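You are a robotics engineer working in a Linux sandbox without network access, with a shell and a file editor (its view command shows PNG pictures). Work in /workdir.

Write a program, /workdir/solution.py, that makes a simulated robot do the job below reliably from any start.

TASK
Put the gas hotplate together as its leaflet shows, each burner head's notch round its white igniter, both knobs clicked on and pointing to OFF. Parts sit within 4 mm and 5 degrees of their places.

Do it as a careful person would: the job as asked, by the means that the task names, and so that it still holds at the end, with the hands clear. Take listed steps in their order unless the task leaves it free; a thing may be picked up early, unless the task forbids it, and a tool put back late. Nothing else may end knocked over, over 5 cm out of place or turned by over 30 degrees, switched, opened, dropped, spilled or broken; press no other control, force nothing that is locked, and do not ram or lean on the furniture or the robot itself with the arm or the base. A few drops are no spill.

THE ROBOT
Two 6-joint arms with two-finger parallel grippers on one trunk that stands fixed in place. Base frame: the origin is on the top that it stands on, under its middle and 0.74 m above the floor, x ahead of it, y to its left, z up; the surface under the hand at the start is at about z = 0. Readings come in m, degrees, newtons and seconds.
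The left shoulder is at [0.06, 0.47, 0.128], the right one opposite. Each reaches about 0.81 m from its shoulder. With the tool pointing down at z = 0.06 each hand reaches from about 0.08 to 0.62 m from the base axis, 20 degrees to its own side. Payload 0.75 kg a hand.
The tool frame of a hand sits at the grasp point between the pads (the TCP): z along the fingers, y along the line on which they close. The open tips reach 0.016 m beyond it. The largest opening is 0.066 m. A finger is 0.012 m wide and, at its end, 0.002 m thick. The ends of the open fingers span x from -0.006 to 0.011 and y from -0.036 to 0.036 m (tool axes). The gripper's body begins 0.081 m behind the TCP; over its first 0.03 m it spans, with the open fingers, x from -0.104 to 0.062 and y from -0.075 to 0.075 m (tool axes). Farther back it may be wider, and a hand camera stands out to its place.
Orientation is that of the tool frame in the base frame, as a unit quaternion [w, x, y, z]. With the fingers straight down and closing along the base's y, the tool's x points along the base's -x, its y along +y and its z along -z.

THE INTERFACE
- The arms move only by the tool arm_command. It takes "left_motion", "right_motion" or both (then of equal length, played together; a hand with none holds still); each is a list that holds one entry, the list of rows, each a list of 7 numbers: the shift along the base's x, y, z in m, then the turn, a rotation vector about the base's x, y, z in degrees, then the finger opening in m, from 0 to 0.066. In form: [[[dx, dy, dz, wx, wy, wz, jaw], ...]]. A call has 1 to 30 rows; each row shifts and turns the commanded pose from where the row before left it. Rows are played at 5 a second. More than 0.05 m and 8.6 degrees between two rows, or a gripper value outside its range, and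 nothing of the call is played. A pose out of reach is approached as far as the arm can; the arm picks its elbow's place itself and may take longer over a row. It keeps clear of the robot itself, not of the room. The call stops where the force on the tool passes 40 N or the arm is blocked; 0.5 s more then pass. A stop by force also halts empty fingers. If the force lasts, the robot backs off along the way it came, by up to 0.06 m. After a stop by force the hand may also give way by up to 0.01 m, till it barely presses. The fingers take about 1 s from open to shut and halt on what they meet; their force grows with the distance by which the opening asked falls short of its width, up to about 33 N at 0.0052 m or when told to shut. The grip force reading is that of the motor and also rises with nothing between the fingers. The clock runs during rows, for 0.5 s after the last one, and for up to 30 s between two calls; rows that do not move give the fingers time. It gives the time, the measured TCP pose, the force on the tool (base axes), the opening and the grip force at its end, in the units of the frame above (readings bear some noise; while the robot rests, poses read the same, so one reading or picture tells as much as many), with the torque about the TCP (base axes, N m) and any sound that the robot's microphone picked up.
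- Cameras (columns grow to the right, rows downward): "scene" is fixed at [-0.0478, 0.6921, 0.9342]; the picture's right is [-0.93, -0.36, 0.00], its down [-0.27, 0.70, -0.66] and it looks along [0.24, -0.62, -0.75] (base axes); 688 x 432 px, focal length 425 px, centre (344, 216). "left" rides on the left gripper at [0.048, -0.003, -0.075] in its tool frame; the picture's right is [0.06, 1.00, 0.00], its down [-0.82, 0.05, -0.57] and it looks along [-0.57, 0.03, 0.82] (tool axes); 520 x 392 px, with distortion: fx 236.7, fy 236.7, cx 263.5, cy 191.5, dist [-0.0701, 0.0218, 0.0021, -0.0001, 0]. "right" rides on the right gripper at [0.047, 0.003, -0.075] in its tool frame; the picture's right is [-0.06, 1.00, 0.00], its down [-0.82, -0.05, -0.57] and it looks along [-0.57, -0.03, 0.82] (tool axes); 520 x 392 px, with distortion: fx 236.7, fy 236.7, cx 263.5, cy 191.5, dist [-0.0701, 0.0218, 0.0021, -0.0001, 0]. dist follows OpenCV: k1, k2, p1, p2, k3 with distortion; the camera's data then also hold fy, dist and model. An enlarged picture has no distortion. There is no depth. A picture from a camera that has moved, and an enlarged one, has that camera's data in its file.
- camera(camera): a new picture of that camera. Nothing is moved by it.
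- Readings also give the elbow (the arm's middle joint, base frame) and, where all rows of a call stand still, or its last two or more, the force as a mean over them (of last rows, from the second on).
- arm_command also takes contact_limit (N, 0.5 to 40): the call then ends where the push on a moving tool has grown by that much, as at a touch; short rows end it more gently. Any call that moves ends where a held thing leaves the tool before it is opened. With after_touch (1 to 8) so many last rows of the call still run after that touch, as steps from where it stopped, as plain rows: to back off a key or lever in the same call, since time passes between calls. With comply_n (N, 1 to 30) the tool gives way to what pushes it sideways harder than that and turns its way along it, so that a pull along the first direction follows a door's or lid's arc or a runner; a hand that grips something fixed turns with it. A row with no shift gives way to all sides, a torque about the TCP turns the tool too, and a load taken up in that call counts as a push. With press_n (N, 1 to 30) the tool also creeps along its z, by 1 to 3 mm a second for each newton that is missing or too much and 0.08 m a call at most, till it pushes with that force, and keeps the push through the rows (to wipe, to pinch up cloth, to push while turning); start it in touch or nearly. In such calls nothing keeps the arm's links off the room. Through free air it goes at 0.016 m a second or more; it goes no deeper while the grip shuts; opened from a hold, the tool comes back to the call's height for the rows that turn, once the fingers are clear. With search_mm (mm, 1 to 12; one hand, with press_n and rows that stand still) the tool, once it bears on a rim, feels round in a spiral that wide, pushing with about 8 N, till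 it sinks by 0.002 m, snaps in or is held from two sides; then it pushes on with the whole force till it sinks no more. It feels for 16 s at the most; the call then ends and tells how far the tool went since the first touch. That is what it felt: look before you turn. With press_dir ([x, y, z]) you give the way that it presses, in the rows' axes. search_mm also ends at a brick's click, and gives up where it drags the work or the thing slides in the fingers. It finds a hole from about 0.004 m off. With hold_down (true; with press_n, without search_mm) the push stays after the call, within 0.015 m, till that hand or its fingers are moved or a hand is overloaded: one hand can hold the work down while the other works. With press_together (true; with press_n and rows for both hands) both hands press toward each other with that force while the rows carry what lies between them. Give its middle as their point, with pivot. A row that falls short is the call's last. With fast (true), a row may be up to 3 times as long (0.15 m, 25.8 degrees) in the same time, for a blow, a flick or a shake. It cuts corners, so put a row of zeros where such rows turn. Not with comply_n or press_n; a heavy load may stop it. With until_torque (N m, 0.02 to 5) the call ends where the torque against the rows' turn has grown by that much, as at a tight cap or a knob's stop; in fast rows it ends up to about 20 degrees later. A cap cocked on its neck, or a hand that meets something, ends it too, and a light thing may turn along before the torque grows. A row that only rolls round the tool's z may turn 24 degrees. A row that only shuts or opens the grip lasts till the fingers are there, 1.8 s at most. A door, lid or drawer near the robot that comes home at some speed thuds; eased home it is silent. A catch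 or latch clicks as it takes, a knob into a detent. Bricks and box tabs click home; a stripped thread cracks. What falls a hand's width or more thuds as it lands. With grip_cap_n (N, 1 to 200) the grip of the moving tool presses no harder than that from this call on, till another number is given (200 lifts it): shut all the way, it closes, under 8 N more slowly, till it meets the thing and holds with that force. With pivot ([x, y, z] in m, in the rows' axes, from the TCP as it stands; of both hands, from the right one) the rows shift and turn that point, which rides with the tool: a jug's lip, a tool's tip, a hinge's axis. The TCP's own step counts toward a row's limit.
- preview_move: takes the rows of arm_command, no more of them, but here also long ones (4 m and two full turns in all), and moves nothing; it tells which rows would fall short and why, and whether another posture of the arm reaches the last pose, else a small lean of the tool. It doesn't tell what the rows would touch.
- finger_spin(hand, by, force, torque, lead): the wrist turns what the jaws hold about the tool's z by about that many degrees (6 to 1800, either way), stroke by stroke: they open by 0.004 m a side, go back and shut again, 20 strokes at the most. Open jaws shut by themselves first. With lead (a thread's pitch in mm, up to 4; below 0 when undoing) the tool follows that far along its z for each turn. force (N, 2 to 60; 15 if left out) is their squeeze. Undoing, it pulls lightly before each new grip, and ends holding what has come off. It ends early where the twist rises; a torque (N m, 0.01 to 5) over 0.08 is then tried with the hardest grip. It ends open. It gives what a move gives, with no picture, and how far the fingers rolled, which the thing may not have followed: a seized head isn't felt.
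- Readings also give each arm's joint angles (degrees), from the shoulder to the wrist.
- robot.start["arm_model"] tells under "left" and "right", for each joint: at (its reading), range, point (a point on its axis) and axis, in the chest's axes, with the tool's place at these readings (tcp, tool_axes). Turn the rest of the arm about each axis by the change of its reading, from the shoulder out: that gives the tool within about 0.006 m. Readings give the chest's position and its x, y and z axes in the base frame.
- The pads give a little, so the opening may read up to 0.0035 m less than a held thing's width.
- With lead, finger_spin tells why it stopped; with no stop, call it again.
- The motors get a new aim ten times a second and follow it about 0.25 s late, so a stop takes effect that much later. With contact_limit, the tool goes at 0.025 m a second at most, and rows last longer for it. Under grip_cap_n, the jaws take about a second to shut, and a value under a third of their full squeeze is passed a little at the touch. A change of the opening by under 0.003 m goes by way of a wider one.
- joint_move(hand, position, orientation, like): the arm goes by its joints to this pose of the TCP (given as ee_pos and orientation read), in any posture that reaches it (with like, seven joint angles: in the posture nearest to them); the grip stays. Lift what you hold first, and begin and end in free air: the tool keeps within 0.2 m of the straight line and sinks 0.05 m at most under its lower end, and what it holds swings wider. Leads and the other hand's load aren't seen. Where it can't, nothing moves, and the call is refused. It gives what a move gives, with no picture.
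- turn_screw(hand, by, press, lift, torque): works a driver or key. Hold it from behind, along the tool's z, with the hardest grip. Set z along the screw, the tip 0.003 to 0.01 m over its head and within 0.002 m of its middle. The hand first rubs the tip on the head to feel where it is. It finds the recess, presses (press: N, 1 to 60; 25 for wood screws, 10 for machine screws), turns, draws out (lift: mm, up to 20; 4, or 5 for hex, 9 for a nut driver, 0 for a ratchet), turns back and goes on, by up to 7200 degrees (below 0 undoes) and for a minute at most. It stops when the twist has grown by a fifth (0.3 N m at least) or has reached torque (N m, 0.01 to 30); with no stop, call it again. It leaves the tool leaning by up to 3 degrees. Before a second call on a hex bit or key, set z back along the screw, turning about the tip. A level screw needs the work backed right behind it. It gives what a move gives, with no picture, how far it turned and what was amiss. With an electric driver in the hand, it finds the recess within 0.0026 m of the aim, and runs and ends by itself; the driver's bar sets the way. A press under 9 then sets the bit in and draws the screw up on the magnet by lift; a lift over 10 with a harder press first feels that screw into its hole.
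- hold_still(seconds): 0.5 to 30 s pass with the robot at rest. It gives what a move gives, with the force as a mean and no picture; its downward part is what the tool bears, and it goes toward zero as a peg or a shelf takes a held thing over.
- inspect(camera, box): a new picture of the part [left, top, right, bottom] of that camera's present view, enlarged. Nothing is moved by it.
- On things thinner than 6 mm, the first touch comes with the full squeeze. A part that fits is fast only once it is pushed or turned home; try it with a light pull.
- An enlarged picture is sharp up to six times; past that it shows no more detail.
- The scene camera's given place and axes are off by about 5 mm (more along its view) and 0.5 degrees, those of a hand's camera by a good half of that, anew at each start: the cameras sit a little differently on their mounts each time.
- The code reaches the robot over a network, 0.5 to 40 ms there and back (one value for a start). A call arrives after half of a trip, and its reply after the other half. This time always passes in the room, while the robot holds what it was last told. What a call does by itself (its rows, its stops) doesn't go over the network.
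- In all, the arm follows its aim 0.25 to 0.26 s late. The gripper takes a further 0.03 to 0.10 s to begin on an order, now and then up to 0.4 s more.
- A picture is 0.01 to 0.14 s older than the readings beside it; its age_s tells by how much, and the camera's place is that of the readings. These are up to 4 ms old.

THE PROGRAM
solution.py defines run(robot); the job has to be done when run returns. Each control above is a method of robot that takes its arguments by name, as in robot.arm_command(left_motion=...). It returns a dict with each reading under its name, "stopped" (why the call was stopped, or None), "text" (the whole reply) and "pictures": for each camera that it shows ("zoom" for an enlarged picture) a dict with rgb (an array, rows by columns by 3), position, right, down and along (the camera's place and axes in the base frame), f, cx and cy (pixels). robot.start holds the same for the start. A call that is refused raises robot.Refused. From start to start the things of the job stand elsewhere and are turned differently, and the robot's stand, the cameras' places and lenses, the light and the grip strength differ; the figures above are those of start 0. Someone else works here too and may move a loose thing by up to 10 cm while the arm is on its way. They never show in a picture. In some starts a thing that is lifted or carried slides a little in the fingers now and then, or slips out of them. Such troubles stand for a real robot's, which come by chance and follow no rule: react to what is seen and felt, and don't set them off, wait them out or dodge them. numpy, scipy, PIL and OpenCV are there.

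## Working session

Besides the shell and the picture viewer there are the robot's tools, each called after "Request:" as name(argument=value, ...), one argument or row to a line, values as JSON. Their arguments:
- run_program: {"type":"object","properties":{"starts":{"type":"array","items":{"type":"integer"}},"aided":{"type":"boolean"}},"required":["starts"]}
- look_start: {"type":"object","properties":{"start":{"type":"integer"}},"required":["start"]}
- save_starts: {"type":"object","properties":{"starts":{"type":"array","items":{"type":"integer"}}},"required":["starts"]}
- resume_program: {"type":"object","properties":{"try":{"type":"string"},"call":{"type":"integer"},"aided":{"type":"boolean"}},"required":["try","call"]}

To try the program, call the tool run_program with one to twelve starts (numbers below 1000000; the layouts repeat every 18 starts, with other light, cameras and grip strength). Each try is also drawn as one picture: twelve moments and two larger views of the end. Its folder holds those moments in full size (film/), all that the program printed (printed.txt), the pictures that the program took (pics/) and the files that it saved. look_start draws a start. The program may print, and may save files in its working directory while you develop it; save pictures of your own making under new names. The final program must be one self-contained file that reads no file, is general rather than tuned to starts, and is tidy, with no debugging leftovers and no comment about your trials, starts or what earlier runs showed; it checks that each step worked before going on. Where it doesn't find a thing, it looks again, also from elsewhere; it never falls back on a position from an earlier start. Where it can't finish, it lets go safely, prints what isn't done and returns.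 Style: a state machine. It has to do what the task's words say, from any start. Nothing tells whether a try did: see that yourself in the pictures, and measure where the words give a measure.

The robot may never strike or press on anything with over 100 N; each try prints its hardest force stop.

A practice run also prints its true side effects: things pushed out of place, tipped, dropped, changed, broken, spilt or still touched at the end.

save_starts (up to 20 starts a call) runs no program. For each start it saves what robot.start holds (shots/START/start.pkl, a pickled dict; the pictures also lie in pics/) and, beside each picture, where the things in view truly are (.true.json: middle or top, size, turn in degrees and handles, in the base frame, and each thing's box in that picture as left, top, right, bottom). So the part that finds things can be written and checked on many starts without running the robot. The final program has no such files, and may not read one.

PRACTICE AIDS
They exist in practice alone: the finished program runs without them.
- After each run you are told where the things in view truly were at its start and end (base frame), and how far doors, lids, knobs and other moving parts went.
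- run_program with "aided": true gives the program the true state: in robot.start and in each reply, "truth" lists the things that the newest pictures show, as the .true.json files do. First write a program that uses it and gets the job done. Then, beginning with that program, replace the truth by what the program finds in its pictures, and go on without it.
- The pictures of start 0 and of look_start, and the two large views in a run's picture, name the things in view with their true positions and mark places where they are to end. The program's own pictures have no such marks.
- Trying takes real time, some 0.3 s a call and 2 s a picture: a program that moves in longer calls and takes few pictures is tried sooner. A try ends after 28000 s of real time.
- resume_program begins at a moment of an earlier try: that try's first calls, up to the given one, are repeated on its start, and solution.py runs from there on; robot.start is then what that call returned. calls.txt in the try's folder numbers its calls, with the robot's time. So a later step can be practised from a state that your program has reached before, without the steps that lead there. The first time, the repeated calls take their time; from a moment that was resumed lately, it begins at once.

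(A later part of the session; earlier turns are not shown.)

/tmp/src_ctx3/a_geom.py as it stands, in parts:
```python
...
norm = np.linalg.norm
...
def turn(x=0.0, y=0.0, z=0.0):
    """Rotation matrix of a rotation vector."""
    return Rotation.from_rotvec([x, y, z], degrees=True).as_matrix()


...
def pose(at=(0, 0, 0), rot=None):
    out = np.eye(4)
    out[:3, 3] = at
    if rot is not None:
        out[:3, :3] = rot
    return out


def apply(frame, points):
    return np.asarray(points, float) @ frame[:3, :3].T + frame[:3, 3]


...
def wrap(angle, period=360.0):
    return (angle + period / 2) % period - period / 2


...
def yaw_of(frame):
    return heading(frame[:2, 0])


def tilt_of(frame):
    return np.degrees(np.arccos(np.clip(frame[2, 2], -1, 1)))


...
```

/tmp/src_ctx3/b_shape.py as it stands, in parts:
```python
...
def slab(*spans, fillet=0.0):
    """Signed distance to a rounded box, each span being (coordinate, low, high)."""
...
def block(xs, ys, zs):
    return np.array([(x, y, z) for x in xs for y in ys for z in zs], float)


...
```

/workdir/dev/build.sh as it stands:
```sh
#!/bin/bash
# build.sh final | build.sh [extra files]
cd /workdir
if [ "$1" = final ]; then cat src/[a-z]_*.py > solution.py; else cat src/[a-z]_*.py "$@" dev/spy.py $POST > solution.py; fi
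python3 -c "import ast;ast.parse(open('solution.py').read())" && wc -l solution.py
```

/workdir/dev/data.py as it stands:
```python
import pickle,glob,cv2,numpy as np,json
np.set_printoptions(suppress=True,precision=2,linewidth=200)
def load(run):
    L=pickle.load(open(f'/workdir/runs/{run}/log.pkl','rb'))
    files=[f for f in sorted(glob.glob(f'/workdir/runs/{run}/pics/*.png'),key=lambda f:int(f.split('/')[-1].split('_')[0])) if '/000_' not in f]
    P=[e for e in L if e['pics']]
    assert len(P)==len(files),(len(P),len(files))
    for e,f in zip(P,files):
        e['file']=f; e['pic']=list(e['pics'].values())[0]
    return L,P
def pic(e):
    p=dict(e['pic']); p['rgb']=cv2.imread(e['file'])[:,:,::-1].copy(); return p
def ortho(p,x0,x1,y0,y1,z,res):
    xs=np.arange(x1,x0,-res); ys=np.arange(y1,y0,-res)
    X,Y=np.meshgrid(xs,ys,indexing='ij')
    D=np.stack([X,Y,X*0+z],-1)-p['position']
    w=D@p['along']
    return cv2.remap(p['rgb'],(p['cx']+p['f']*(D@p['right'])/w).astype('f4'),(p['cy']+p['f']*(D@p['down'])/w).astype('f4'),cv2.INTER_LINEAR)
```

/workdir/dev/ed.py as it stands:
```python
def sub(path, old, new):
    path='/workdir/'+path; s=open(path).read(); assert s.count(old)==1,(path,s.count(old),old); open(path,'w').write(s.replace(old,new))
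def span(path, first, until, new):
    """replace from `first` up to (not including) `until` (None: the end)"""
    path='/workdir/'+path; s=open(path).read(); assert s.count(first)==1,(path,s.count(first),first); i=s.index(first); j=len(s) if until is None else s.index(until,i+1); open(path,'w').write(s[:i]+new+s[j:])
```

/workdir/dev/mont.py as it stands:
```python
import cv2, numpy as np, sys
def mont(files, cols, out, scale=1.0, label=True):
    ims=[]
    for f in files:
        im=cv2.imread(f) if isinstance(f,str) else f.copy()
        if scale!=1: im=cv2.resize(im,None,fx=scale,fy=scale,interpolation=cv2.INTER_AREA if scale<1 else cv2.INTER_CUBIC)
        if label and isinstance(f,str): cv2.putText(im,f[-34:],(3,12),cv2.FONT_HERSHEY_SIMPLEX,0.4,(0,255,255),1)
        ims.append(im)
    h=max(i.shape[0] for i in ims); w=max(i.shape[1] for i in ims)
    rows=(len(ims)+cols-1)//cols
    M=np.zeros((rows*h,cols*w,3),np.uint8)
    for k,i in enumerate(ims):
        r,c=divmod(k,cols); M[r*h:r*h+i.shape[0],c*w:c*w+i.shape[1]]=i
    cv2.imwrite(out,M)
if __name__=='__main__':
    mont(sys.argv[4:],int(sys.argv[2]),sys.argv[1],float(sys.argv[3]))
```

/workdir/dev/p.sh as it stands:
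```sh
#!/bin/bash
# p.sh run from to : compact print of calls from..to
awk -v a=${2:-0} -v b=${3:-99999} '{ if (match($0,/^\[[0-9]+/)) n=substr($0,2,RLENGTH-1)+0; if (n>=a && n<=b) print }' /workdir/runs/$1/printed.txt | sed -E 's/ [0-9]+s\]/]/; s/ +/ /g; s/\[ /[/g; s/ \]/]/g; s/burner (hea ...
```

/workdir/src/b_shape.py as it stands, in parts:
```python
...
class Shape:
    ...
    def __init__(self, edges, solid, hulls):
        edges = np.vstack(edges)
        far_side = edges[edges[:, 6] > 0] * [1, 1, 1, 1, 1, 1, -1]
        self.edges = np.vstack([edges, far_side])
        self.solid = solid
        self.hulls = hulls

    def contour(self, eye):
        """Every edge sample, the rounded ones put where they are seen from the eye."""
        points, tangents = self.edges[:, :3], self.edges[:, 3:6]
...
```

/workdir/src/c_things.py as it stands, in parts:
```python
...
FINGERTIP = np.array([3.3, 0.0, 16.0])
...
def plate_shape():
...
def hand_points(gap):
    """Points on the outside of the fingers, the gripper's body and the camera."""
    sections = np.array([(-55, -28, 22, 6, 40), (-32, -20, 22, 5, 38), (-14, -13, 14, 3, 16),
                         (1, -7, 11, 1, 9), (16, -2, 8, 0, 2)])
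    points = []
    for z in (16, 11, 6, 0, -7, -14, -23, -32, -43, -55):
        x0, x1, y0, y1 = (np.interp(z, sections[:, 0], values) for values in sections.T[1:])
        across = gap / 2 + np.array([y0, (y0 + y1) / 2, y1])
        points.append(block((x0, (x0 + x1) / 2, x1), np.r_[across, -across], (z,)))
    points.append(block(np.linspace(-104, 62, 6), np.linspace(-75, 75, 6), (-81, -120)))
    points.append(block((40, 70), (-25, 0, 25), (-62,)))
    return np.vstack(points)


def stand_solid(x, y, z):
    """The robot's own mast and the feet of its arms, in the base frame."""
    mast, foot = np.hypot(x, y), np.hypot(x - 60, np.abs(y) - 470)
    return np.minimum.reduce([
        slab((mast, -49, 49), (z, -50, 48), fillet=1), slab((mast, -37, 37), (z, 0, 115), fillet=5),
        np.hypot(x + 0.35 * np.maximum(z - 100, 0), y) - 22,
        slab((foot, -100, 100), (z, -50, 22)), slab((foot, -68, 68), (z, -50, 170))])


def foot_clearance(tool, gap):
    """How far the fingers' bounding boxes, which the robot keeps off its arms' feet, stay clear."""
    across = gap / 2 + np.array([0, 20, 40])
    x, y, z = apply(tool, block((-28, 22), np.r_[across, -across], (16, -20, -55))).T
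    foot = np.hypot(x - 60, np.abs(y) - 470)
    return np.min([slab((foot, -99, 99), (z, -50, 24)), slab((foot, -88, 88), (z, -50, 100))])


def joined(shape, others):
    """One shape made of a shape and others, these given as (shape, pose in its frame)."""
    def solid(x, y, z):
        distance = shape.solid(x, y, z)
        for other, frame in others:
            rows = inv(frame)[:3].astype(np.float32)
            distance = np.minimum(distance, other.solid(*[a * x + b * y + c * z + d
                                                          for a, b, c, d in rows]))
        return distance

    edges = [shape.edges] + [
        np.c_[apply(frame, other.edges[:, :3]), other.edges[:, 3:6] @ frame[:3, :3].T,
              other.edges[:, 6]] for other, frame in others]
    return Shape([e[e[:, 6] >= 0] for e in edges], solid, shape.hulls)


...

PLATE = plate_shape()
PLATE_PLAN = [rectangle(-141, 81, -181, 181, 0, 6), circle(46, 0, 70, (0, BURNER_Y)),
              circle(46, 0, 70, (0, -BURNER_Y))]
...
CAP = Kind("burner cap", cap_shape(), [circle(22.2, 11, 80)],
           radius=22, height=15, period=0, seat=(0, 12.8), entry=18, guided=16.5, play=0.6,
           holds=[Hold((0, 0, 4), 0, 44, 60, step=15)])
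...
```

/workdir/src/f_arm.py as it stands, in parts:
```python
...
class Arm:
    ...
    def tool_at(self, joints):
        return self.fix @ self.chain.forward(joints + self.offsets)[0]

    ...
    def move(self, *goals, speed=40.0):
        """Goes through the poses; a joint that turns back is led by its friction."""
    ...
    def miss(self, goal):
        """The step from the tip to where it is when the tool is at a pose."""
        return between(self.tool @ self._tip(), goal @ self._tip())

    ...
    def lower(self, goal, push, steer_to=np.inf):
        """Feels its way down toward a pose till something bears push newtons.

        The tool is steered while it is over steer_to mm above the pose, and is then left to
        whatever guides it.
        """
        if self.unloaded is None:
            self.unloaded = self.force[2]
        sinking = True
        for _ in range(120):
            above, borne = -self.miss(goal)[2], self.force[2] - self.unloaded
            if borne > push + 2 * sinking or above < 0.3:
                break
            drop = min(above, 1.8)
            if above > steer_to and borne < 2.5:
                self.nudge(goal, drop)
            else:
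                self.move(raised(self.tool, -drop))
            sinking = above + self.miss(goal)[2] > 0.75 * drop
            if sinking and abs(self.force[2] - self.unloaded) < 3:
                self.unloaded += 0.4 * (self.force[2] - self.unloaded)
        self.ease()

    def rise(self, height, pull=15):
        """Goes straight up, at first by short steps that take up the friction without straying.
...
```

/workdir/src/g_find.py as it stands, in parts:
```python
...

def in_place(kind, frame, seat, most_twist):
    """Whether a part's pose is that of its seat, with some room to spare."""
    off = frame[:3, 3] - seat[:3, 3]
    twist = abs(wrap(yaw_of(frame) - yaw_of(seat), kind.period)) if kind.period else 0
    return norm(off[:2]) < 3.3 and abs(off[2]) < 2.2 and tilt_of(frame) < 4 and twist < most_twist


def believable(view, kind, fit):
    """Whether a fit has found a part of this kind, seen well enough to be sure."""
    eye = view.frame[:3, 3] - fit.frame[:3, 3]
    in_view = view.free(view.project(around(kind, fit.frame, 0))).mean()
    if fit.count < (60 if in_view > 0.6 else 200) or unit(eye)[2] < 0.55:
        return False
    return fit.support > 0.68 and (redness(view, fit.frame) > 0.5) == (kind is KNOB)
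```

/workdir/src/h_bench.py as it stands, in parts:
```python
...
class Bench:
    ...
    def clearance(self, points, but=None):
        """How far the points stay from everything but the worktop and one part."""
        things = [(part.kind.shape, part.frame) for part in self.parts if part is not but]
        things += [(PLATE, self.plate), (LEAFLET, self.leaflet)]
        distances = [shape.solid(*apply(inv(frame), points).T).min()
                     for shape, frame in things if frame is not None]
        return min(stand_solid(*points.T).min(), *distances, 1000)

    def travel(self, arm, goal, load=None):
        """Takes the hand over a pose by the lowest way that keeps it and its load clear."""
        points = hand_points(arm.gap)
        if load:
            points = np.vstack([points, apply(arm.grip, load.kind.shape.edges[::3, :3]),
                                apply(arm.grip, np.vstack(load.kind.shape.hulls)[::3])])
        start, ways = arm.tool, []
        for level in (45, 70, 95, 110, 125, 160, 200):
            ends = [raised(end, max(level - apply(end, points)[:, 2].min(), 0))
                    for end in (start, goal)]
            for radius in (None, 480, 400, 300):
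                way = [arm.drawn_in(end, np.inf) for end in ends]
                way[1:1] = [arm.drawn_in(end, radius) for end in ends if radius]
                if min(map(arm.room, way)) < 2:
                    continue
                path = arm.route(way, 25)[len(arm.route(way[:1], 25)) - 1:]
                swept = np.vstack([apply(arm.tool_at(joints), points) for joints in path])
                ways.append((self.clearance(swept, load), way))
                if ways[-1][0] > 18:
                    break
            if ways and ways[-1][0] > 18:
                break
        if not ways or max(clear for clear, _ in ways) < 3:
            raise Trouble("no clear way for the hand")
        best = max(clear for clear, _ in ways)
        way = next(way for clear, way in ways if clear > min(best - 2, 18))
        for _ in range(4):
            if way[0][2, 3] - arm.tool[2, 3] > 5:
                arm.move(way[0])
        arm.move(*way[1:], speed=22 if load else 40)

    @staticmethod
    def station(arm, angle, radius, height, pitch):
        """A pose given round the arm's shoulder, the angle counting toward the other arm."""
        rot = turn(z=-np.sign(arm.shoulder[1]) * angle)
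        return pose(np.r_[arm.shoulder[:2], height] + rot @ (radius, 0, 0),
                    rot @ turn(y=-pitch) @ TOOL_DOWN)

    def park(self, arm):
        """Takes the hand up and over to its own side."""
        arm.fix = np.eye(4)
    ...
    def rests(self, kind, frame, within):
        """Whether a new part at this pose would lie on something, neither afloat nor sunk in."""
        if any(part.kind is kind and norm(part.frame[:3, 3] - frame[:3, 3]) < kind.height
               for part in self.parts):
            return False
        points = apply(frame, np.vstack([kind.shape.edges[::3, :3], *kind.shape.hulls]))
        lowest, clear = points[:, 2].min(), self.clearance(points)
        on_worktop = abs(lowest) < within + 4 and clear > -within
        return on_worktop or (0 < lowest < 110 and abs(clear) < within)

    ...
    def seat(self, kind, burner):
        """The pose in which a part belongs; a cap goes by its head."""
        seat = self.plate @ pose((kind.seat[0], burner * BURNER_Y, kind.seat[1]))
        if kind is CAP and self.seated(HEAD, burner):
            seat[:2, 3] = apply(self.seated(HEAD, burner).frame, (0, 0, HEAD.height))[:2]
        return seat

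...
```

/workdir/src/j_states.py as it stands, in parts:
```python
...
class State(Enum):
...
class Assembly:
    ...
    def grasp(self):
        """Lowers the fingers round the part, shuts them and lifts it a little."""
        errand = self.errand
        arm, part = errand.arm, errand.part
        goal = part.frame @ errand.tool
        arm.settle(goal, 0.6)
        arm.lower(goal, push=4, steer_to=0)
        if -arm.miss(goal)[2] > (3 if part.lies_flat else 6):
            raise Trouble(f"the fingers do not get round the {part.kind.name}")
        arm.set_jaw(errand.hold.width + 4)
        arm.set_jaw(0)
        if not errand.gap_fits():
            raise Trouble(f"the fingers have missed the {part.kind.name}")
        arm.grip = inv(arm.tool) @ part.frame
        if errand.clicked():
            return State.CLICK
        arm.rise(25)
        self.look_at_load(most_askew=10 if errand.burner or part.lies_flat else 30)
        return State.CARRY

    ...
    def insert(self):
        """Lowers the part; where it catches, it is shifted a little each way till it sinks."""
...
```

View /workdir/pics/m1.png

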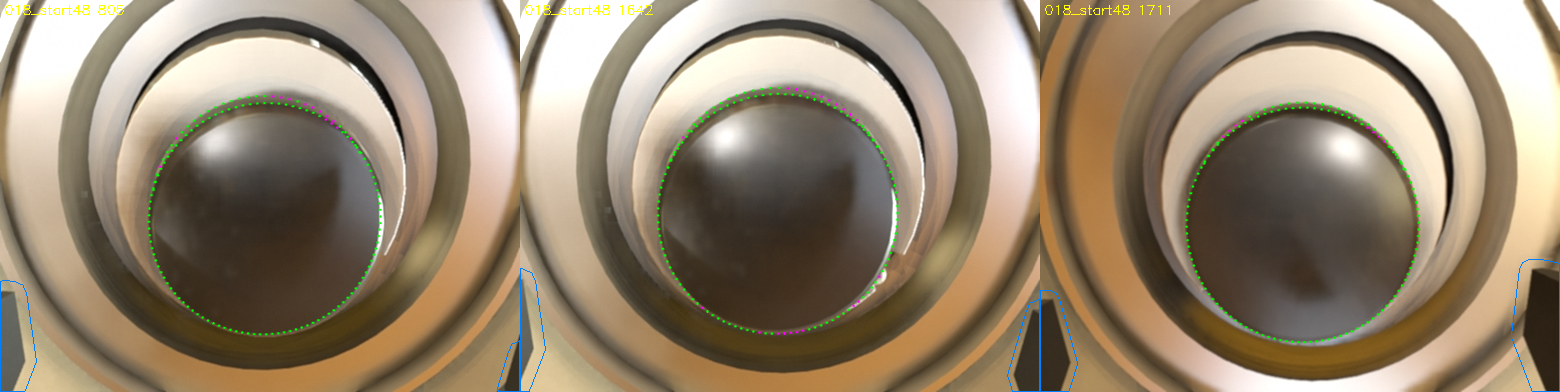

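```bash
cd /workdir; cat dev/ed.py; W=260 dev/p.sh 018_start37 | grep -n -E "APPROACH head|GRASP: |lower" | head -20; 
```

```text
def sub(path, old, new):
    path='/workdir/'+path; s=open(path).read(); assert s.count(old)==1,(path,s.count(old),old); open(path,'w').write(s.replace(old,new))
def span(path, first, until, new):
    """replace from `first` up to (not including) `until` (None: the end)"""
    path='/workdir/'+path; s=open(path).read(); assert s.count(first)==1,(path,s.count(first),first); i=s.index(first); j=len(s) if until is None else s.index(until,i+1); open(path,'w').write(s[:i]+new+s[j:])
40:[118] lower 11.3/3 9.5/3 7.6/3 5.7/2 4.2/3 2.3/2 1.2/3 -0.0/4 stray 0.68
57:[163] lower 33.2/-0 32.0/0 30.9/-0 28.9/0 26.1/1 23.5/2 20.7/2 18.7/2 15.5/1 14.8/2 12.8/1 10.2/2 8.8/2 8.0/2 6.4/2 4.6/5 4.6/8 stray 1.5
83:[209] lower 10.7/2 8.4/3 7.1/3 5.6/2 4.1/3 1.2/2 0.1/3 stray 1.34
90:[234] lower 20.0/2 17.7/1 16.7/2 13.6/1 12.5/2 10.8/2 9.8/4 9.6/8 stray 1.83
104:[262] lower 10.3/2 8.5/2 6.6/2 4.1/1 1.4/1 -0.5/2 stray 0.74
121:[304] lower 33.1/0 31.4/1 29.1/2 25.5/1 24.0/1 22.8/1 21.5/2 18.5/1 16.9/1 14.8/1 13.6/1 12.3/1 9.9/2 8.6/1 6.3/1 4.8/1 4.6/10 stray 0.8
131:[314] APPROACH head left burner 1 from [592. 373. -3.] to [369. 74. 62.] cost 2.77 lean 0 yaws 28 30
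136:[342] lower 11.3/0 9.3/2 5.6/2 5.3/1 5.2/1 3.2/1 2.3/1 0.4/2 0.1/2 stray 2.1
153:[390] lower 20.3/-1 18.1/1 15.1/1 13.5/2 12.1/2 11.0/1 9.3/2 8.3/2 6.5/2 4.6/2 4.4/8 stray 1.48
163:[401] APPROACH head left burner 0 from [195. 447. -2.] to [138. -10. 0.] cost 6.48 lean 0 yaws 164 90
169:[449] lower 14.5/3 14.0/3 13.9/3 13.7/2 13.6/2 13.5/2 13.5/2 13.4/2 13.3/2 13.2/2 13.2/2 13.1/2 13.0/1 13.0/1 12.9/1 12.9/1 12.8/1 12.8/1 12.8/1 12.7/1 12.7/2 12.6/1 12.5/1 12.5/1 12.4/2 12.4/1 12.4/1 12.4/1 12.3/1 stray 1.89
170:GRASP: left hand out of reach, approached as far as the arm can
178:[460] APPROACH head left burner 0 from [195. 448. -2.] to [138. -10. 0.] cost 8.30 lean 0 yaws 164 90
183:[597] lower 14.8/3 14.5/3 14.3/3 14.0/3 13.9/2 13.8/2 13.8/2 13.6/2 13.5/2 13.4/2 13.3/2 13.2/2 13.2/2 13.1/2 13.1/2 13.0/1 13.0/1 13.1/1 13.1/1 13.0/1 13.0/1 13.0/1 13.0/1 12.9/1 12.9/1 12.9/1 12.8/1 12.8/1 12.8/1 12.8/1 12.8/1 12.7/1 12.7/1 12.7/1 12.7/0 12.
184:GRASP: the fingers do not get round the head
192:[607] APPROACH head left burner 0 from [195. 448. -2.] to [138. -10. 0.] cost 4.73 lean 10 yaws 179 165
197:[631] lower 14.9/3 12.5/3 11.3/2 9.7/3 7.4/3 6.2/3 4.5/3 2.3/3 0.2/3 stray 1.33
204:[669] lower 29.3/-0 29.2/0 27.9/1 27.4/1 26.5/1 25.6/1 24.6/1 23.4/1 21.6/2 19.7/4 18.5/4 17.9/4 16.0/4 14.6/4 13.2/4 11.3/5 10.8/7 10.3/9 stray 1.45
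213:[679] APPROACH head right burner -1 from [140. -9. -1.] to [369. -102. 62.] cost 2.31 lean 0 yaws -104 -0
218:[702] lower 14.3/2 12.1/2 10.5/2 8.4/2 6.8/2 5.5/2 4.2/2 1.0/2 -0.5/1 stray 2.04
```

```bash
cd /workdir/dev; cat > nearfoot.py <<'EOF'
from core import *
import glob,os
rows=[]
for d in sorted(glob.glob('/workdir/runs/01[2-9]_*')):
    try: L=pickle.load(open(d+'/log.pkl','rb'))
    except Exception: continue
    for side in ('left','right'):
        best=[]
        for e in L:
            if f'{side}_ee_pos' not in e or e['call']!='arm_command' or f'{side}_motion' not in e['args']: continue
            T=pose(1000*np.array(e[f'{side}_ee_pos']),Rotation.from_quat(np.roll(e[f'{side}_orientation'],-1)).as_matrix())
            if np.hypot(T[0,3]-60,abs(T[1,3])-470)>200 or T[2,3]>70: continue
            P=apply(T,hand_points(1000*e[f'{side}_finger_gap']))
            r=np.hypot(P[:,0]-60,abs(P[:,1])-470)
            best.append((r[-78:-6].min().round(),r[-6:].min().round(),round(foot_clearance(T,1000*e[f'{side}_finger_gap'])),e['n'],T[:3,3].round(),round(yaw_of(T)),round(180-tilt_of(T)),np.round(e[f'{side}_joint angles'])))
        if best:
            print(os.path.basename(d),side,*min(best,key=lambda b:min(b[:2])))
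EOF
python3 nearfoot.py
```

```text
012_start0 left 115.0 107.0 56 666 [227. 406.  36.] 151 2 [ 23. -21.   0. 151.  -2.  49.  -4.]
012_start17 left 117.0 109.0 59 113 [218. 384.  39.] 150 1 [ 29. -21.   0. 151.  -0.  50.  -1.]
012_start17 right 76.0 97.0 26 1380 [ 214. -410.   65.] 166 1 [ 22. -28.   0. 149.  -1.  59.  37.]
012_start5 left 112.0 105.0 57 344 [219. 547.  57.] -157 1 [-26. -26.   0. 150.   0.  55.  -3.]
012_start7 left 98.0 90.0 38 356 [190. 561.  32.] -141 2 [-37. -24.   0. 154.   2.  50.   1.]
012_start7 right 89.0 131.0 33 779 [ 182. -313.   51.] 179 17 [ 35. -22.   0. 150.  22.  51.  22.]
015_start0 left 114.0 105.0 54 612 [226. 408.  44.] 152 2 [ 22. -22.   0. 150.  -2.  52.  -4.]
015_start0 right 107.0 92.0 19 924 [ 198. -446.   52.] -170 18 [ 12. -17.   0. 146.  -2.  68.   3.]
015_start11 right 96.0 87.0 36 1050 [ 208. -409.   43.] -146 1 [ 24. -26.   0. 153.  -1.  53.  -9.]
015_start12 right 91.0 126.0 27 627 [ 244. -484.   30.] 127 3 [ -7. -17.   0. 149.   3.  50.  43.]
015_start3 right 126.0 116.0 54 803 [  17. -297.   39.] -83 7 [104. -16.   0. 146.  -0.  57.   7.]
015_start5 left 112.0 105.0 55 344 [238. 475.  47.] -170 1 [ -2. -24.   0. 151.   0.  52.   8.]
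015_start5 right 126.0 120.0 65 872 [ 246. -420.   49.] -150 1 [ 15. -19.   0. 146.   0.  54. -15.]
015_start7 left 98.0 90.0 38 346 [191. 561.  36.] -141 1 [-36. -25.   0. 154.   2.  51.   2.]
015_start7 right 103.0 95.0 44 622 [ 226. -472.   43.] -173 2 [  2. -25.   0. 152.  -3.  53.  -3.]
015_start8 left 93.0 83.0 28 589 [204. 472.  66.] 179 7 [ -2. -27.   0. 149.   1.  66.  -4.]
015_start8 right 95.0 129.0 45 1230 [ 254. -448.   51.] -129 3 [  9. -21.   0. 148.  -3.  51. -40.]
015_start9 left 119.0 113.0 63 421 [243. 438.  29.] 171 3 [ 11. -19.   0. 152.  -2.  45.   4.]
015_start9 right 86.0 77.0 25 990 [ 188. -397.   36.] -155 3 [ 25. -28.   0. 156.   4.  52.  -3.]
017_start24 left 95.0 87.0 37 628 [217. 476.  67.] 177 2 [ -4. -30.   0. 150.   2.  60.  -9.]
017_start32 right 131.0 124.0 74 869 [ 258. -482.   47.] 165 1 [ -3. -19.   0. 147.  -1.  51.  12.]
017_start33 left 114.0 105.0 52 553 [232. 464.  54.] -180 3 [  4. -23.   0. 148.  -2.  57.   5.]
017_start33 right 105.0 107.0 49 1047 [ 240. -493.   36.] -166 1 [ -9. -20.   0. 151.   2.  49. -24.]
017_start34 left 118.0 110.0 58 108 [ 94. 293.  39.] 108 2 [ 77. -20.   0. 150.   2.  51.   3.]
017_start35 left 116.0 109.0 58 110 [218. 386.  48.] 149 1 [ 29. -23.   0. 150.  -1.  53.  -1.]
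017_start35 right 75.0 95.0 20 889 [ 213. -411.   45.] 166 1 [ 22. -25.   0. 152.  -1.  54.  36.]
017_start7 left 98.0 90.0 37 364 [190. 560.  48.] -141 2 [-36. -27.   0. 152.   2.  56.   1.]
017_start7 right 103.0 95.0 44 633 [ 226. -471.   30.] -173 2 [  2. -22.   0. 154.  -3.  48.  -3.]
017_start8 left 94.0 83.0 24 554 [205. 474.  52.] 179 7 [ -3. -25.   0. 151.   1.  62.  -4.]
017_start8 right 94.0 128.0 45 1090 [ 254. -447.   33.] -129 3 [  9. -18.   0. 150.  -3.  46. -40.]
018_start36 left 115.0 107.0 56 526 [227. 406.  26.] 151 2 [ 23. -19.   0. 152.  -3.  46.  -4.]
018_start36 right 107.0 92.0 18 952 [ 198. -445.   46.] -170 18 [ 12. -16.   0. 147.  -2.  67.   3.]
018_start37 left 75.0 67.0 15 453 [194. 444.  48.] 163 2 [  9. -33.   0. 156.   2.  58.  -9.]
018_start38 left 102.0 89.0 11 418 [193. 501.  34.] -173 18 [ -8. -14.   0. 149.  -4.  64.   0.]
018_start38 right 113.0 104.0 54 542 [ 210. -382.   54.] -152 1 [ 30. -24.   0. 149.   1.  56.   0.]
018_start39 right 102.0 95.0 43 762 [  36. -308.   56.] -83 7 [106. -26.   0. 151.  -8.  58.  13.]
018_start41 left 112.0 105.0 56 348 [218. 548.  59.] -157 1 [-27. -26.   0. 150.   1.  55.  -4.]
018_start41 right 126.0 120.0 65 867 [ 246. -419.   64.] -150 1 [ 15. -21.   0. 145.   0.  58. -15.]
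018_start45 left 120.0 114.0 65 415 [243. 439.  30.] 171 2 [ 11. -19.   0. 152.  -2.  46.   4.]
018_start45 right 85.0 77.0 26 933 [ 187. -396.   64.] -155 3 [ 26. -33.   0. 152.   4.  61.  -2.]
018_start48 right 92.0 127.0 27 1670 [ 245. -484.   34.] 127 4 [ -7. -17.   0. 148.   3.  51.  44.]
018_start49 right 89.0 101.0 33 871 [ 228. -415.   64.] 167 5 [ 14. -28.   0. 150.   5.  56.  24.]
019_start39 right 103.0 95.0 46 84 [  35. -306.   51.] -83 6 [106. -26.   0. 152.  -8.  56.  13.]
```

```bash
cd /workdir/dev; cat > /tmp/e1.py <<'EOF'
import sys; sys.path.insert(0,'/workdir/dev')
from ed import *
sub('src/b_shape.py','''        self.hulls = hulls

''','''        self.hulls = hulls
        self.points = np.vstack([self.edges[::3, :3], *hulls])

''')
sub('src/c_things.py','''def stand_solid(x, y, z):
    """The robot's own mast and the feet of its arms, in the base frame."""
    mast, foot = np.hypot(x, y), np.hypot(x - 60, np.abs(y) - 470)
''','''def from_foot(x, y):
    """Distance from the upright axis on which the nearer arm stands."""
    return np.hypot(x - 60, np.abs(y) - 470)


def stand_solid(x, y, z):
    """The robot's own mast and the feet of its arms, in the base frame."""
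    mast, foot = np.hypot(x, y), from_foot(x, y)
''')
span('src/c_things.py','def foot_clearance(tool, gap):','def joined(','''def foot_clearance(tool, gap):
    """How far a hand is from where the robot holds it off its arms' feet, fingers as boxes."""
    across = gap / 2 + np.array([0, 20, 40])
    x, y, z = apply(tool, block((-28, 22), np.r_[across, -across], (16, -20, -55))).T
    return min(slab((from_foot(x, y), -99, 99), (z, -50, 24)).min(),
               slab((from_foot(x, y), -88, 88), (z, -50, 100)).min(),
               stand_solid(*apply(tool, hand_points(gap)).T).min() - 4)


def shoulder_clearance(points):
    """How far the points stay outside the room that the arms' shoulders overhang."""
    x, y, z = points.T
    return slab((from_foot(x, y), -112, 112), (z, -50, 170)).min()


''')
sub('src/f_arm.py','''        sinking = True
        for _ in range(120):
            above, borne = -self.miss(goal)[2], self.force[2] - self.unloaded
            if borne > push + 2 * sinking or above < 0.3:
                break
''','''        sinking, heights = True, [np.inf] * 12
        for _ in range(120):
            above, borne = -self.miss(goal)[2], self.force[2] - self.unloaded
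            if borne > push + 2 * sinking or above < 0.3 or heights[-12] - above < 1.5:
                break
            heights.append(above)
''')
span('src/g_find.py','def in_place(','def believable(','''def in_place(kind, frame, seat, most_twist):
    """Whether a part's pose is that of its seat. Glare on its rim can make it seem too low."""
    off = frame[:3, 3] - seat[:3, 3]
    twist = abs(wrap(yaw_of(frame) - yaw_of(seat), kind.period)) if kind.period else 0
    return (norm(off[:2]) < 3.3 and -5.5 < off[2] < 2.2 and twist < most_twist
            and tilt_of(frame) < (6 if kind is CAP else 4))


''')
sub('src/h_bench.py','''        points = hand_points(arm.gap)
        if load:
            points = np.vstack([points, apply(arm.grip, load.kind.shape.edges[::3, :3]),
                                apply(arm.grip, np.vstack(load.kind.shape.hulls)[::3])])
        start, ways''','''        cargo = apply(arm.grip, load.kind.shape.points) if load else [FINGERTIP]
        points = np.vstack([hand_points(arm.gap), cargo])
        start, ways''')
sub('src/h_bench.py','''                swept = np.vstack([apply(arm.tool_at(joints), points) for joints in path])
                ways.append((self.clearance(swept, load), way))
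''','''                swept = np.array([apply(arm.tool_at(joints), points) for joints in path])
                ways.append((min(self.clearance(swept, load),
                                 shoulder_clearance(swept[:, -len(cargo):]) + 12), way))
''')
sub('src/h_bench.py','''    @staticmethod
    def station(''','''    def draw_out(self, arm, load):
        """Draws a part that lies under an arm's shoulder clear of it, so that it can be lifted."""
        cargo = apply(load.frame, load.kind.shape.points)
        points = np.vstack([apply(arm.tool, hand_points(arm.gap)), cargo])
        least = min(self.clearance(points, load), 4)
        shifts = [turn(z=angle) @ (length, 0, 0)
                  for length in range(0, 45, 8) for angle in range(0, 360, 20)]
        shifts.sort(key=lambda shift: norm(shift) / 20 - min(shoulder_clearance(cargo + shift), 12))
        shift = next(shift for shift in shifts if least <= self.clearance(
            np.array([points + shift / 2, points + shift]), load) + 0.1)
        if norm(shift) and load.lies_flat:
            arm.rise(3)
            arm.move(pose(shift) @ arm.tool, speed=8)
            load.frame = pose(shift) @ load.frame

    @staticmethod
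    def station(''')
sub('src/h_bench.py','''apply(frame, np.vstack([kind.shape.edges[::3, :3], *kind.shape.hulls]))''','''apply(frame, kind.shape.points)''')
sub('src/j_states.py','''            return State.CLICK
        arm.rise(25)
''','''            return State.CLICK
        self.bench.draw_out(arm, part)
        arm.rise(25)
''')
EOF
python3 /tmp/e1.py; grep -n "foot_clearance" ../src/*.py; cat plan_test.py; cat core.py
```

```text
../src/c_things.py:187:def foot_clearance(tool, gap):
../src/i_plan.py:53:    if foot_clearance(tool, gap) < 40:
../src/i_plan.py:54:        clear = min(clear, foot_clearance(arm.chain.forward(arm.posture(tool))[0], gap))
../src/j_states.py:128:        if foot_clearance(part.frame @ errand.tool, arm.OPEN) < 25:
from core import *
import sys,time
KIND={'drip pan':PAN,'burner head':HEAD,'burner cap':CAP,'small grate':GRATE,'red knob':KNOB}
def things(s):
    T={}
    for c in('scene','left','right'):
        for t in json.load(open(f'../shots/{s}/pics/000_{c}.true.json'))['things']: T[(t['name'],*t['centre'])]=t
    return list(T.values())
def setup(s):
    class R: start=pickle.load(open(f'../shots/{s}/start.pkl','rb'))
    A=Assembly(R); b=A.bench
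    for t in things(s):
        F=pose((t['centre'][0]*1000,t['centre'][1]*1000,0),turn(z=t['yaw']+90))
        if 'gas' in t['name']: b.plate=F@pose((21.5,0,62))
        elif 'leaf' in t['name']: b.leaflet=F@pose((-96.5,0,0))
        elif t['name'] in KIND: b.parts.append(Part(KIND[t['name']],F))
    return A,b
def move(arm,*g,**k): arm.joints=arm.route(g)[-1]; arm.last=g
Arm.move=move
Bench.plate_has_moved=lambda b: False
if __name__=='__main__':
  for s in map(int,sys.argv[1:]):
    A,b=setup(s); t=time.time(); out=[]
    try:
      for a in b.arms: b.park(a)
      while A.choose() is State.APPROACH:
        e=A.errand; a=e.arm
        for o in b.arms:
            if o is not a: b.park(o)
        a.gap=66; b.travel(a,raised(e.part.frame@e.tool,70)); a.move(raised(e.part.frame@e.tool,25)); a.grip=inv(e.tool); a.gap=e.hold.width
        b.travel(a,e.target@e.tool,e.part); z=(a.tool@a.grip)[2,3]; n=len(a.last); a.grip=None; a.gap=66; a.move(raised(e.target@e.tool,55))
        e.part.frame=e.target; e.part.burner=e.burner
        out.append(f"{e.part.kind.name.split()[-1][0]}{a.side[0].upper()}{e.burner or tuple(map(int,e.target[:2,3]))} c{e.cost:.1f} z{z:.0f}{'v'*(n>1)}"+(f' lean{180-tilt_of(e.tool):.0f}' if tilt_of(e.tool)<179 else ''))
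    except Trouble as x: out.append('TROUBLE '+str(x))
    print(s,len(b.parts),sum(bool(p.burner) for p in b.parts),f'{time.time()-t:.0f}s',' | '.join(out))
import glob
for _f in sorted(glob.glob('/workdir/src/[a-z]_*.py')): exec(compile(open(_f).read(),_f,'exec'))
from data import *
def draw(view,items,scale=2):
    im=cv2.resize(view.rgb[:,:,::-1],None,fx=scale,fy=scale,interpolation=cv2.INTER_CUBIC)
    m=cv2.resize(view.hidden,im.shape[1::-1],interpolation=cv2.INTER_NEAREST)
    cv2.drawContours(im,cv2.findContours(m,cv2.RETR_LIST,cv2.CHAIN_APPROX_NONE)[0],-1,(255,128,0),1)
    for shape,frame in items:
        _,P,px,n=view.outline(shape,frame)
        if len(P)==0: continue
        off,cl=view.edges_across(px,n,4)
        w=max(.8,.15*view.scale_at(frame[:3,3]))
        ok=(cl*np.exp(-.5*(off/w)**2)).max(1)>.25
        for p,o in zip(px,ok): cv2.circle(im,tuple(np.round(((p+.5)*scale-.5)*8).astype(int)),8 if scale>1.2 else 5,(0,255,0) if o else (255,0,255),-1,cv2.LINE_AA,3)
    return im
def bundle(build,dims,obs,fixed=(),iters=8,w0=3,sd=2.0):
    """obs: list of [view, frame]"""
    keys=[k for k in dims if k not in fixed]; d0=dict(dims)
    for it in range(iters):
        sh=build(dims); shs=[build({**dims,k:dims[k]+1e-4}) for k in keys]
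        K=len(keys); A=np.eye(K)/sd**2; b=np.array([d0[k]-dims[k] for k in keys])/sd**2; back=[]; sup=[]
        for o in obs:
            v,F=o; idx,P,px,n=v.outline(sh,F)
            width=max(.8,w0*0.7**it)
            off,cl=v.edges_across(px,n,int(2.5*width)+2)
            f=Fit.__new__(Fit); f.frame=F
            rows,miss,w,hit=f._equations((v,P,px,n,off,cl,width)); sup.append(hit.mean())
            eye=apply(inv(F),v.frame[:3,3])
            D=np.array([np.sum(((s.contour(eye)[0][idx]-P)@F[:3,:3].T)*rows[:,:3],1)/1e-4 for s in shs]).T
            U=rows.T@(rows*w[:,None])+np.eye(6)*.01; W=rows.T@(D*w[:,None]); g=rows.T@(w*miss)
            Ui=inv(U); A+=D.T@(D*w[:,None])-W.T@Ui@W; b+=D.T@(w*miss)-W.T@Ui@g; back.append((Ui,W,g))
        x=np.linalg.solve(A,b)
        for k,dx in zip(keys,x): dims[k]+=dx
        for o,(Ui,W,g) in zip(obs,back): o[1]=moved(o[1],Ui@(g-W@x))
    s=np.sqrt(np.diag(inv(A)))
    print(' '.join(f'{k}={dims[k]:.2f}({e:.2f})' for k,e in zip(keys,s)),'support',np.round(sup,2) if len(sup)<12 else np.mean(sup))
    return build(dims)
from mont import mont
```

```bash
cd /workdir/dev; cat > /tmp/e2.py <<'EOF'
import sys; sys.path.insert(0,'/workdir/dev')
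from ed import *
span('src/c_things.py','def from_foot(x, y):','def joined(','''def round_foot(points, radius, height):
    """How far points stay outside a cylinder round the upright axis of either arm."""
    x, y, z = points.T
    return np.maximum(np.hypot(x - 60, np.abs(y) - 470) - radius, z - height).min()


def stand_clearance(points):
    """How far points stay from the robot's own mast and the feet of its arms."""
    x, y, z = points.T
    mast = np.minimum.reduce([slab((np.hypot(x, y), -49, 49), (z, -50, 48), fillet=1),
                              slab((np.hypot(x, y), -37, 37), (z, 0, 115), fillet=5),
                              np.hypot(x + 0.35 * np.maximum(z - 100, 0), y) - 22])
    return min(mast.min(), round_foot(points, 100, 22), round_foot(points, 68, 170))


def foot_clearance(tool, gap):
    """How far a hand is from where the robot holds it off its arms' feet, fingers as boxes."""
    across = gap / 2 + np.array([0, 20, 40])
    fingers = apply(tool, block((-28, 22), np.r_[across, -across], (16, -20, -55)))
    return min(round_foot(fingers, 99, 24), round_foot(fingers, 88, 100),
               round_foot(apply(tool, GRIPPER_BODY), 72, 170))


def shoulder_clearance(points):
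    """How far points stay outside the room that the arms' shoulders overhang."""
    return round_foot(points, 112, 170)


''')
sub('src/c_things.py','''    points = []
    for z in (16, 11,''','''    points = [GRIPPER_BODY]
    for z in (16, 11,''')
sub('src/c_things.py','''    points.append(block(np.linspace(-104, 62, 6), np.linspace(-75, 75, 6), (-81, -120)))
    points.append(block((40, 70), (-25, 0, 25), (-62,)))
''','')
sub('src/c_things.py','''PLATE = plate_shape()
''','''GRIPPER_BODY = np.vstack([block(np.linspace(-104, 62, 6), np.linspace(-75, 75, 6), (-81, -120)),
                          block((40, 70), (-25, 0, 25), (-62,))])
PLATE = plate_shape()
''')
sub('src/h_bench.py','''min(stand_solid(*points.T).min(), *distances, 1000)''','''min([stand_clearance(points), *distances])''')
EOF
python3 /tmp/e2.py; grep -n "stand_solid" ../src/*.py *.py; ls ../shots | tr '\n' ' '; (python3 plan_test.py 0 1 2 3 4 5 6 7 8 > /tmp/p1.txt &  python3 plan_test.py 9 10 11 12 13 14 15 16 17 > /tmp/p2.txt; wait); cat /tmp/p1.txt /tmp/p2.txt | cut -c1-420
```

```text
0 1 10 11 12 13 14 15 16 17 2 3 4 5 6 7 8 9 0 10 10 23s pL1 c3.1 z95 | pR-1 c3.9 z95 | hL1 c2.3 z95 | hL(150, 10) c4.6 z95v | hR-1 c2.4 z95 | cL1 c3.6 z110 | cR-1 c3.6 z110 | gR-1 c3.6 z110 lean5 | gR(138, -40) c5.7 z125 lean5 | gL1 c3.8 z110v lean5 | kR-1 c3.0 z95v | kR(156, -10) c9.1 z200 lean20 | kL1 c3.1 z95
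1 10 10 31s pL1 c3.1 z95 | pL(132, 70) c4.8 z45 | pR-1 c3.2 z95 | hL1 c2.5 z95 | hL(138, -10) c4.8 z200 lean10 | hR-1 c2.2 z95 | cR-1 c3.5 z110 | cL1 c3.6 z110 | gR-1 c3.7 z95 lean5 | gR(138, -50) c5.7 z125 lean5 | gL1 c3.8 z110v lean5 | kR-1 c3.0 z95v | kR(156, -10) c4.9 z45v | kL1 c3.1 z95
2 10 10 32s pL1 c3.1 z95 | pL(120, 100) c4.9 z45 | pR-1 c3.3 z95 | hL1 c2.6 z95 | hL(150, 10) c5.3 z200 lean20 | hR-1 c2.3 z95 | cR-1 c3.5 z110 | cL1 c3.6 z110 | gR-1 c3.7 z95 lean5 | gR(138, -40) c5.8 z125v lean5 | gL1 c3.8 z110v lean5 | kR-1 c2.9 z95v | kR(156, -10) c4.9 z45v | kL1 c3.1 z95
3 10 10 23s pL1 c3.2 z95 | pL(120, 100) c4.9 z70v | pR-1 c3.3 z95 | hL1 c2.7 z95 | hL(138, -10) c5.0 z45v | hR-1 c2.6 z95 | cR-1 c3.8 z110v | cL1 c4.0 z110 | gR-1 c3.7 z95v lean5 | gR1 c4.0 z200 lean5 | kR-1 c3.0 z95v | kR1 c3.3 z95v
4 10 10 23s pL1 c3.2 z95 | pL(132, 70) c5.0 z95 | pR-1 c3.2 z95 | hL1 c2.6 z95 | hL(138, -10) c3.9 z45v | hR-1 c2.2 z95 | cR-1 c3.5 z110 | cL1 c4.0 z110 | gR-1 c3.6 z110 lean5 | gR1 c4.0 z125 lean5 | kR-1 c3.0 z95v | kR1 c3.4 z95v
5 9 3 5s pL1 c3.1 z95 | pL-1 c3.7 z95 | hL1 c3.3 z95
6 10 10 28s pL1 c3.1 z95 | pL(120, 100) c5.0 z95v | pR-1 c3.3 z95 | hL1 c2.3 z95 | hL(150, 10) c4.2 z95 | hR-1 c2.5 z95 | cR-1 c3.5 z110 | cL1 c3.8 z110 | gR-1 c3.6 z110 lean5 | gR(138, -50) c5.7 z110v lean5 | gL1 c3.8 z110v lean5 | kR-1 c3.1 z95v | kR(156, -10) c5.1 z95v | kL1 c3.1 z95
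7 10 10 23s pL1 c3.1 z95 | pL-1 c3.4 z95v | hL1 c2.5 z95 | hL(102, -70) c6.1 z95v | hR-1 c4.0 z95 | cL1 c3.5 z110 | cR-1 c3.5 z110 | gR-1 c3.6 z110 lean5 | gR(90, 130) c7.4 z125 lean5 | gL1 c3.8 z110v lean5 | kR-1 c3.0 z95v | kR(114, -10) c5.6 z45v | kL1 c3.5 z95
8 10 10 23s pL1 c3.1 z95 | pL-1 c3.4 z95 | hL1 c2.4 z95 | hL(102, -70) c7.9 z95v | hR-1 c5.9 z95 | cR-1 c3.5 z110 | cL1 c6.1 z110 | gR-1 c3.7 z200 lean5 | gR(90, 130) c7.4 z200v lean5 | gL1 c3.8 z110v lean5 | kR-1 c3.0 z95v | kR(114, -10) c5.6 z45v | kL1 c3.5 z95
9 10 10 23s pL1 c3.2 z95 | pL(132, -70) c4.8 z95 | pR-1 c3.2 z95 | hL1 c2.6 z95 | hL(138, -30) c4.1 z45v | hR-1 c2.5 z95 | cR-1 c3.5 z110 | cL1 c4.1 z110 | gR-1 c3.7 z95 lean5 | gR1 c4.0 z125v lean5 | kR-1 c3.1 z95v | kR1 c6.8 z110v
10 10 10 31s pL1 c3.1 z95 | pL(132, 70) c4.8 z95 | pR-1 c3.2 z95 | hL1 c2.5 z95 | hL(138, -10) c5.0 z125v lean10 | hR-1 c2.4 z95 | cR-1 c3.5 z110 | cL1 c3.6 z110 | gR-1 c3.6 z95 lean5 | gR(138, -50) c5.7 z125 lean5 | gL1 c3.8 z110v lean5 | kR-1 c2.9 z95v | kR(156, -10) c5.8 z95v | kL1 c3.1 z95
11 10 10 23s pL1 c3.1 z95 | pL-1 c3.7 z95 | hL1 c2.3 z95 | hL(138, -10) c4.5 z95v | hR-1 c2.4 z95 | cL1 c3.5 z110 | cR-1 c3.7 z110 | gR-1 c3.6 z110 lean5 | gR(138, -50) c5.7 z95v lean5 | gL1 c3.8 z125 lean5 | kR-1 c3.1 z95v | kR(144, 10) c5.1 z45v | kL1 c3.1 z95
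12 9 3 10s pL1 c3.1 z95 | pL(120, 100) c4.9 z95 | pR-1 c3.3 z95 | hL1 c2.4 z95
13 10 10 30s pL1 c3.1 z95 | pL(120, 100) c5.2 z95v | pR-1 c3.3 z95 | hL1 c2.4 z95 | hL(138, -10) c3.8 z45v | hR-1 c2.2 z95 | cL1 c3.6 z110 | cR-1 c4.4 z160v | gR-1 c3.6 z110 lean5 | gR(138, -50) c5.8 z200 lean5 | gL1 c3.8 z110v lean5 | kR-1 c3.1 z95v | kR(156, -10) c4.9 z95v | kL1 c3.1 z95
14 10 10 23s pL1 c3.1 z95 | pL-1 c3.4 z95 | hL1 c2.2 z95 | hL(102, 80) c4.5 z95v | hR-1 c2.8 z95 | cL1 c3.5 z110 | cR-1 c3.5 z110v | gR-1 c3.6 z110 lean5 | gR(90, 130) c7.4 z125 lean5 | gL1 c3.8 z110v lean5 | kR-1 c2.9 z95v | kR(114, -10) c5.6 z45v | kL1 c3.4 z95
15 10 10 28s pL1 c3.1 z95 | pL(120, 100) c4.9 z95 | pR-1 c3.3 z95 | hL1 c2.3 z95 | hL(138, -10) c4.0 z95v | hR-1 c2.4 z95 | cL1 c3.6 z110 | cR-1 c3.6 z110 | gR-1 c3.6 z110 lean5 | gR(138, -50) c5.7 z125v lean5 | gL1 c3.8 z110v lean5 | kR-1 c3.0 z95v | kR(156, -10) c4.9 z45v | kL1 c3.1 z95
16 10 10 27s pL1 c3.1 z95 | pL(120, 100) c4.9 z95 | pR-1 c3.3 z95 | hL1 c2.3 z95 | hL(138, -10) c4.1 z95v | hR-1 c2.6 z95 | cL1 c3.6 z110 | cR-1 c3.6 z110 | gR-1 c3.6 z110 lean5 | gR(138, -40) c5.7 z125 lean5 | gL1 c3.8 z110v lean5 | kR-1 c3.0 z95v | kR(156, -10) c4.9 z95v | kL1 c3.1 z95
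17 10 10 29s pL1 c3.1 z95 | pL-1 c3.7 z95 | hL1 c2.2 z95 | hL(138, -10) c5.8 z95v lean20 | hR-1 c3.0 z95 | cL1 c3.5 z110 | cR-1 c3.7 z110 | gR-1 c3.7 z110 lean5 | gR(138, -50) c5.7 z110v lean5 | gL1 c3.8 z125 lean5 | kR-1 c4.0 z110v | kR(144, 10) c7.0 z95 | kL1 c3.2 z95
```

```bash
cd /workdir; dev/build.sh
```

```text
2208 solution.py
```

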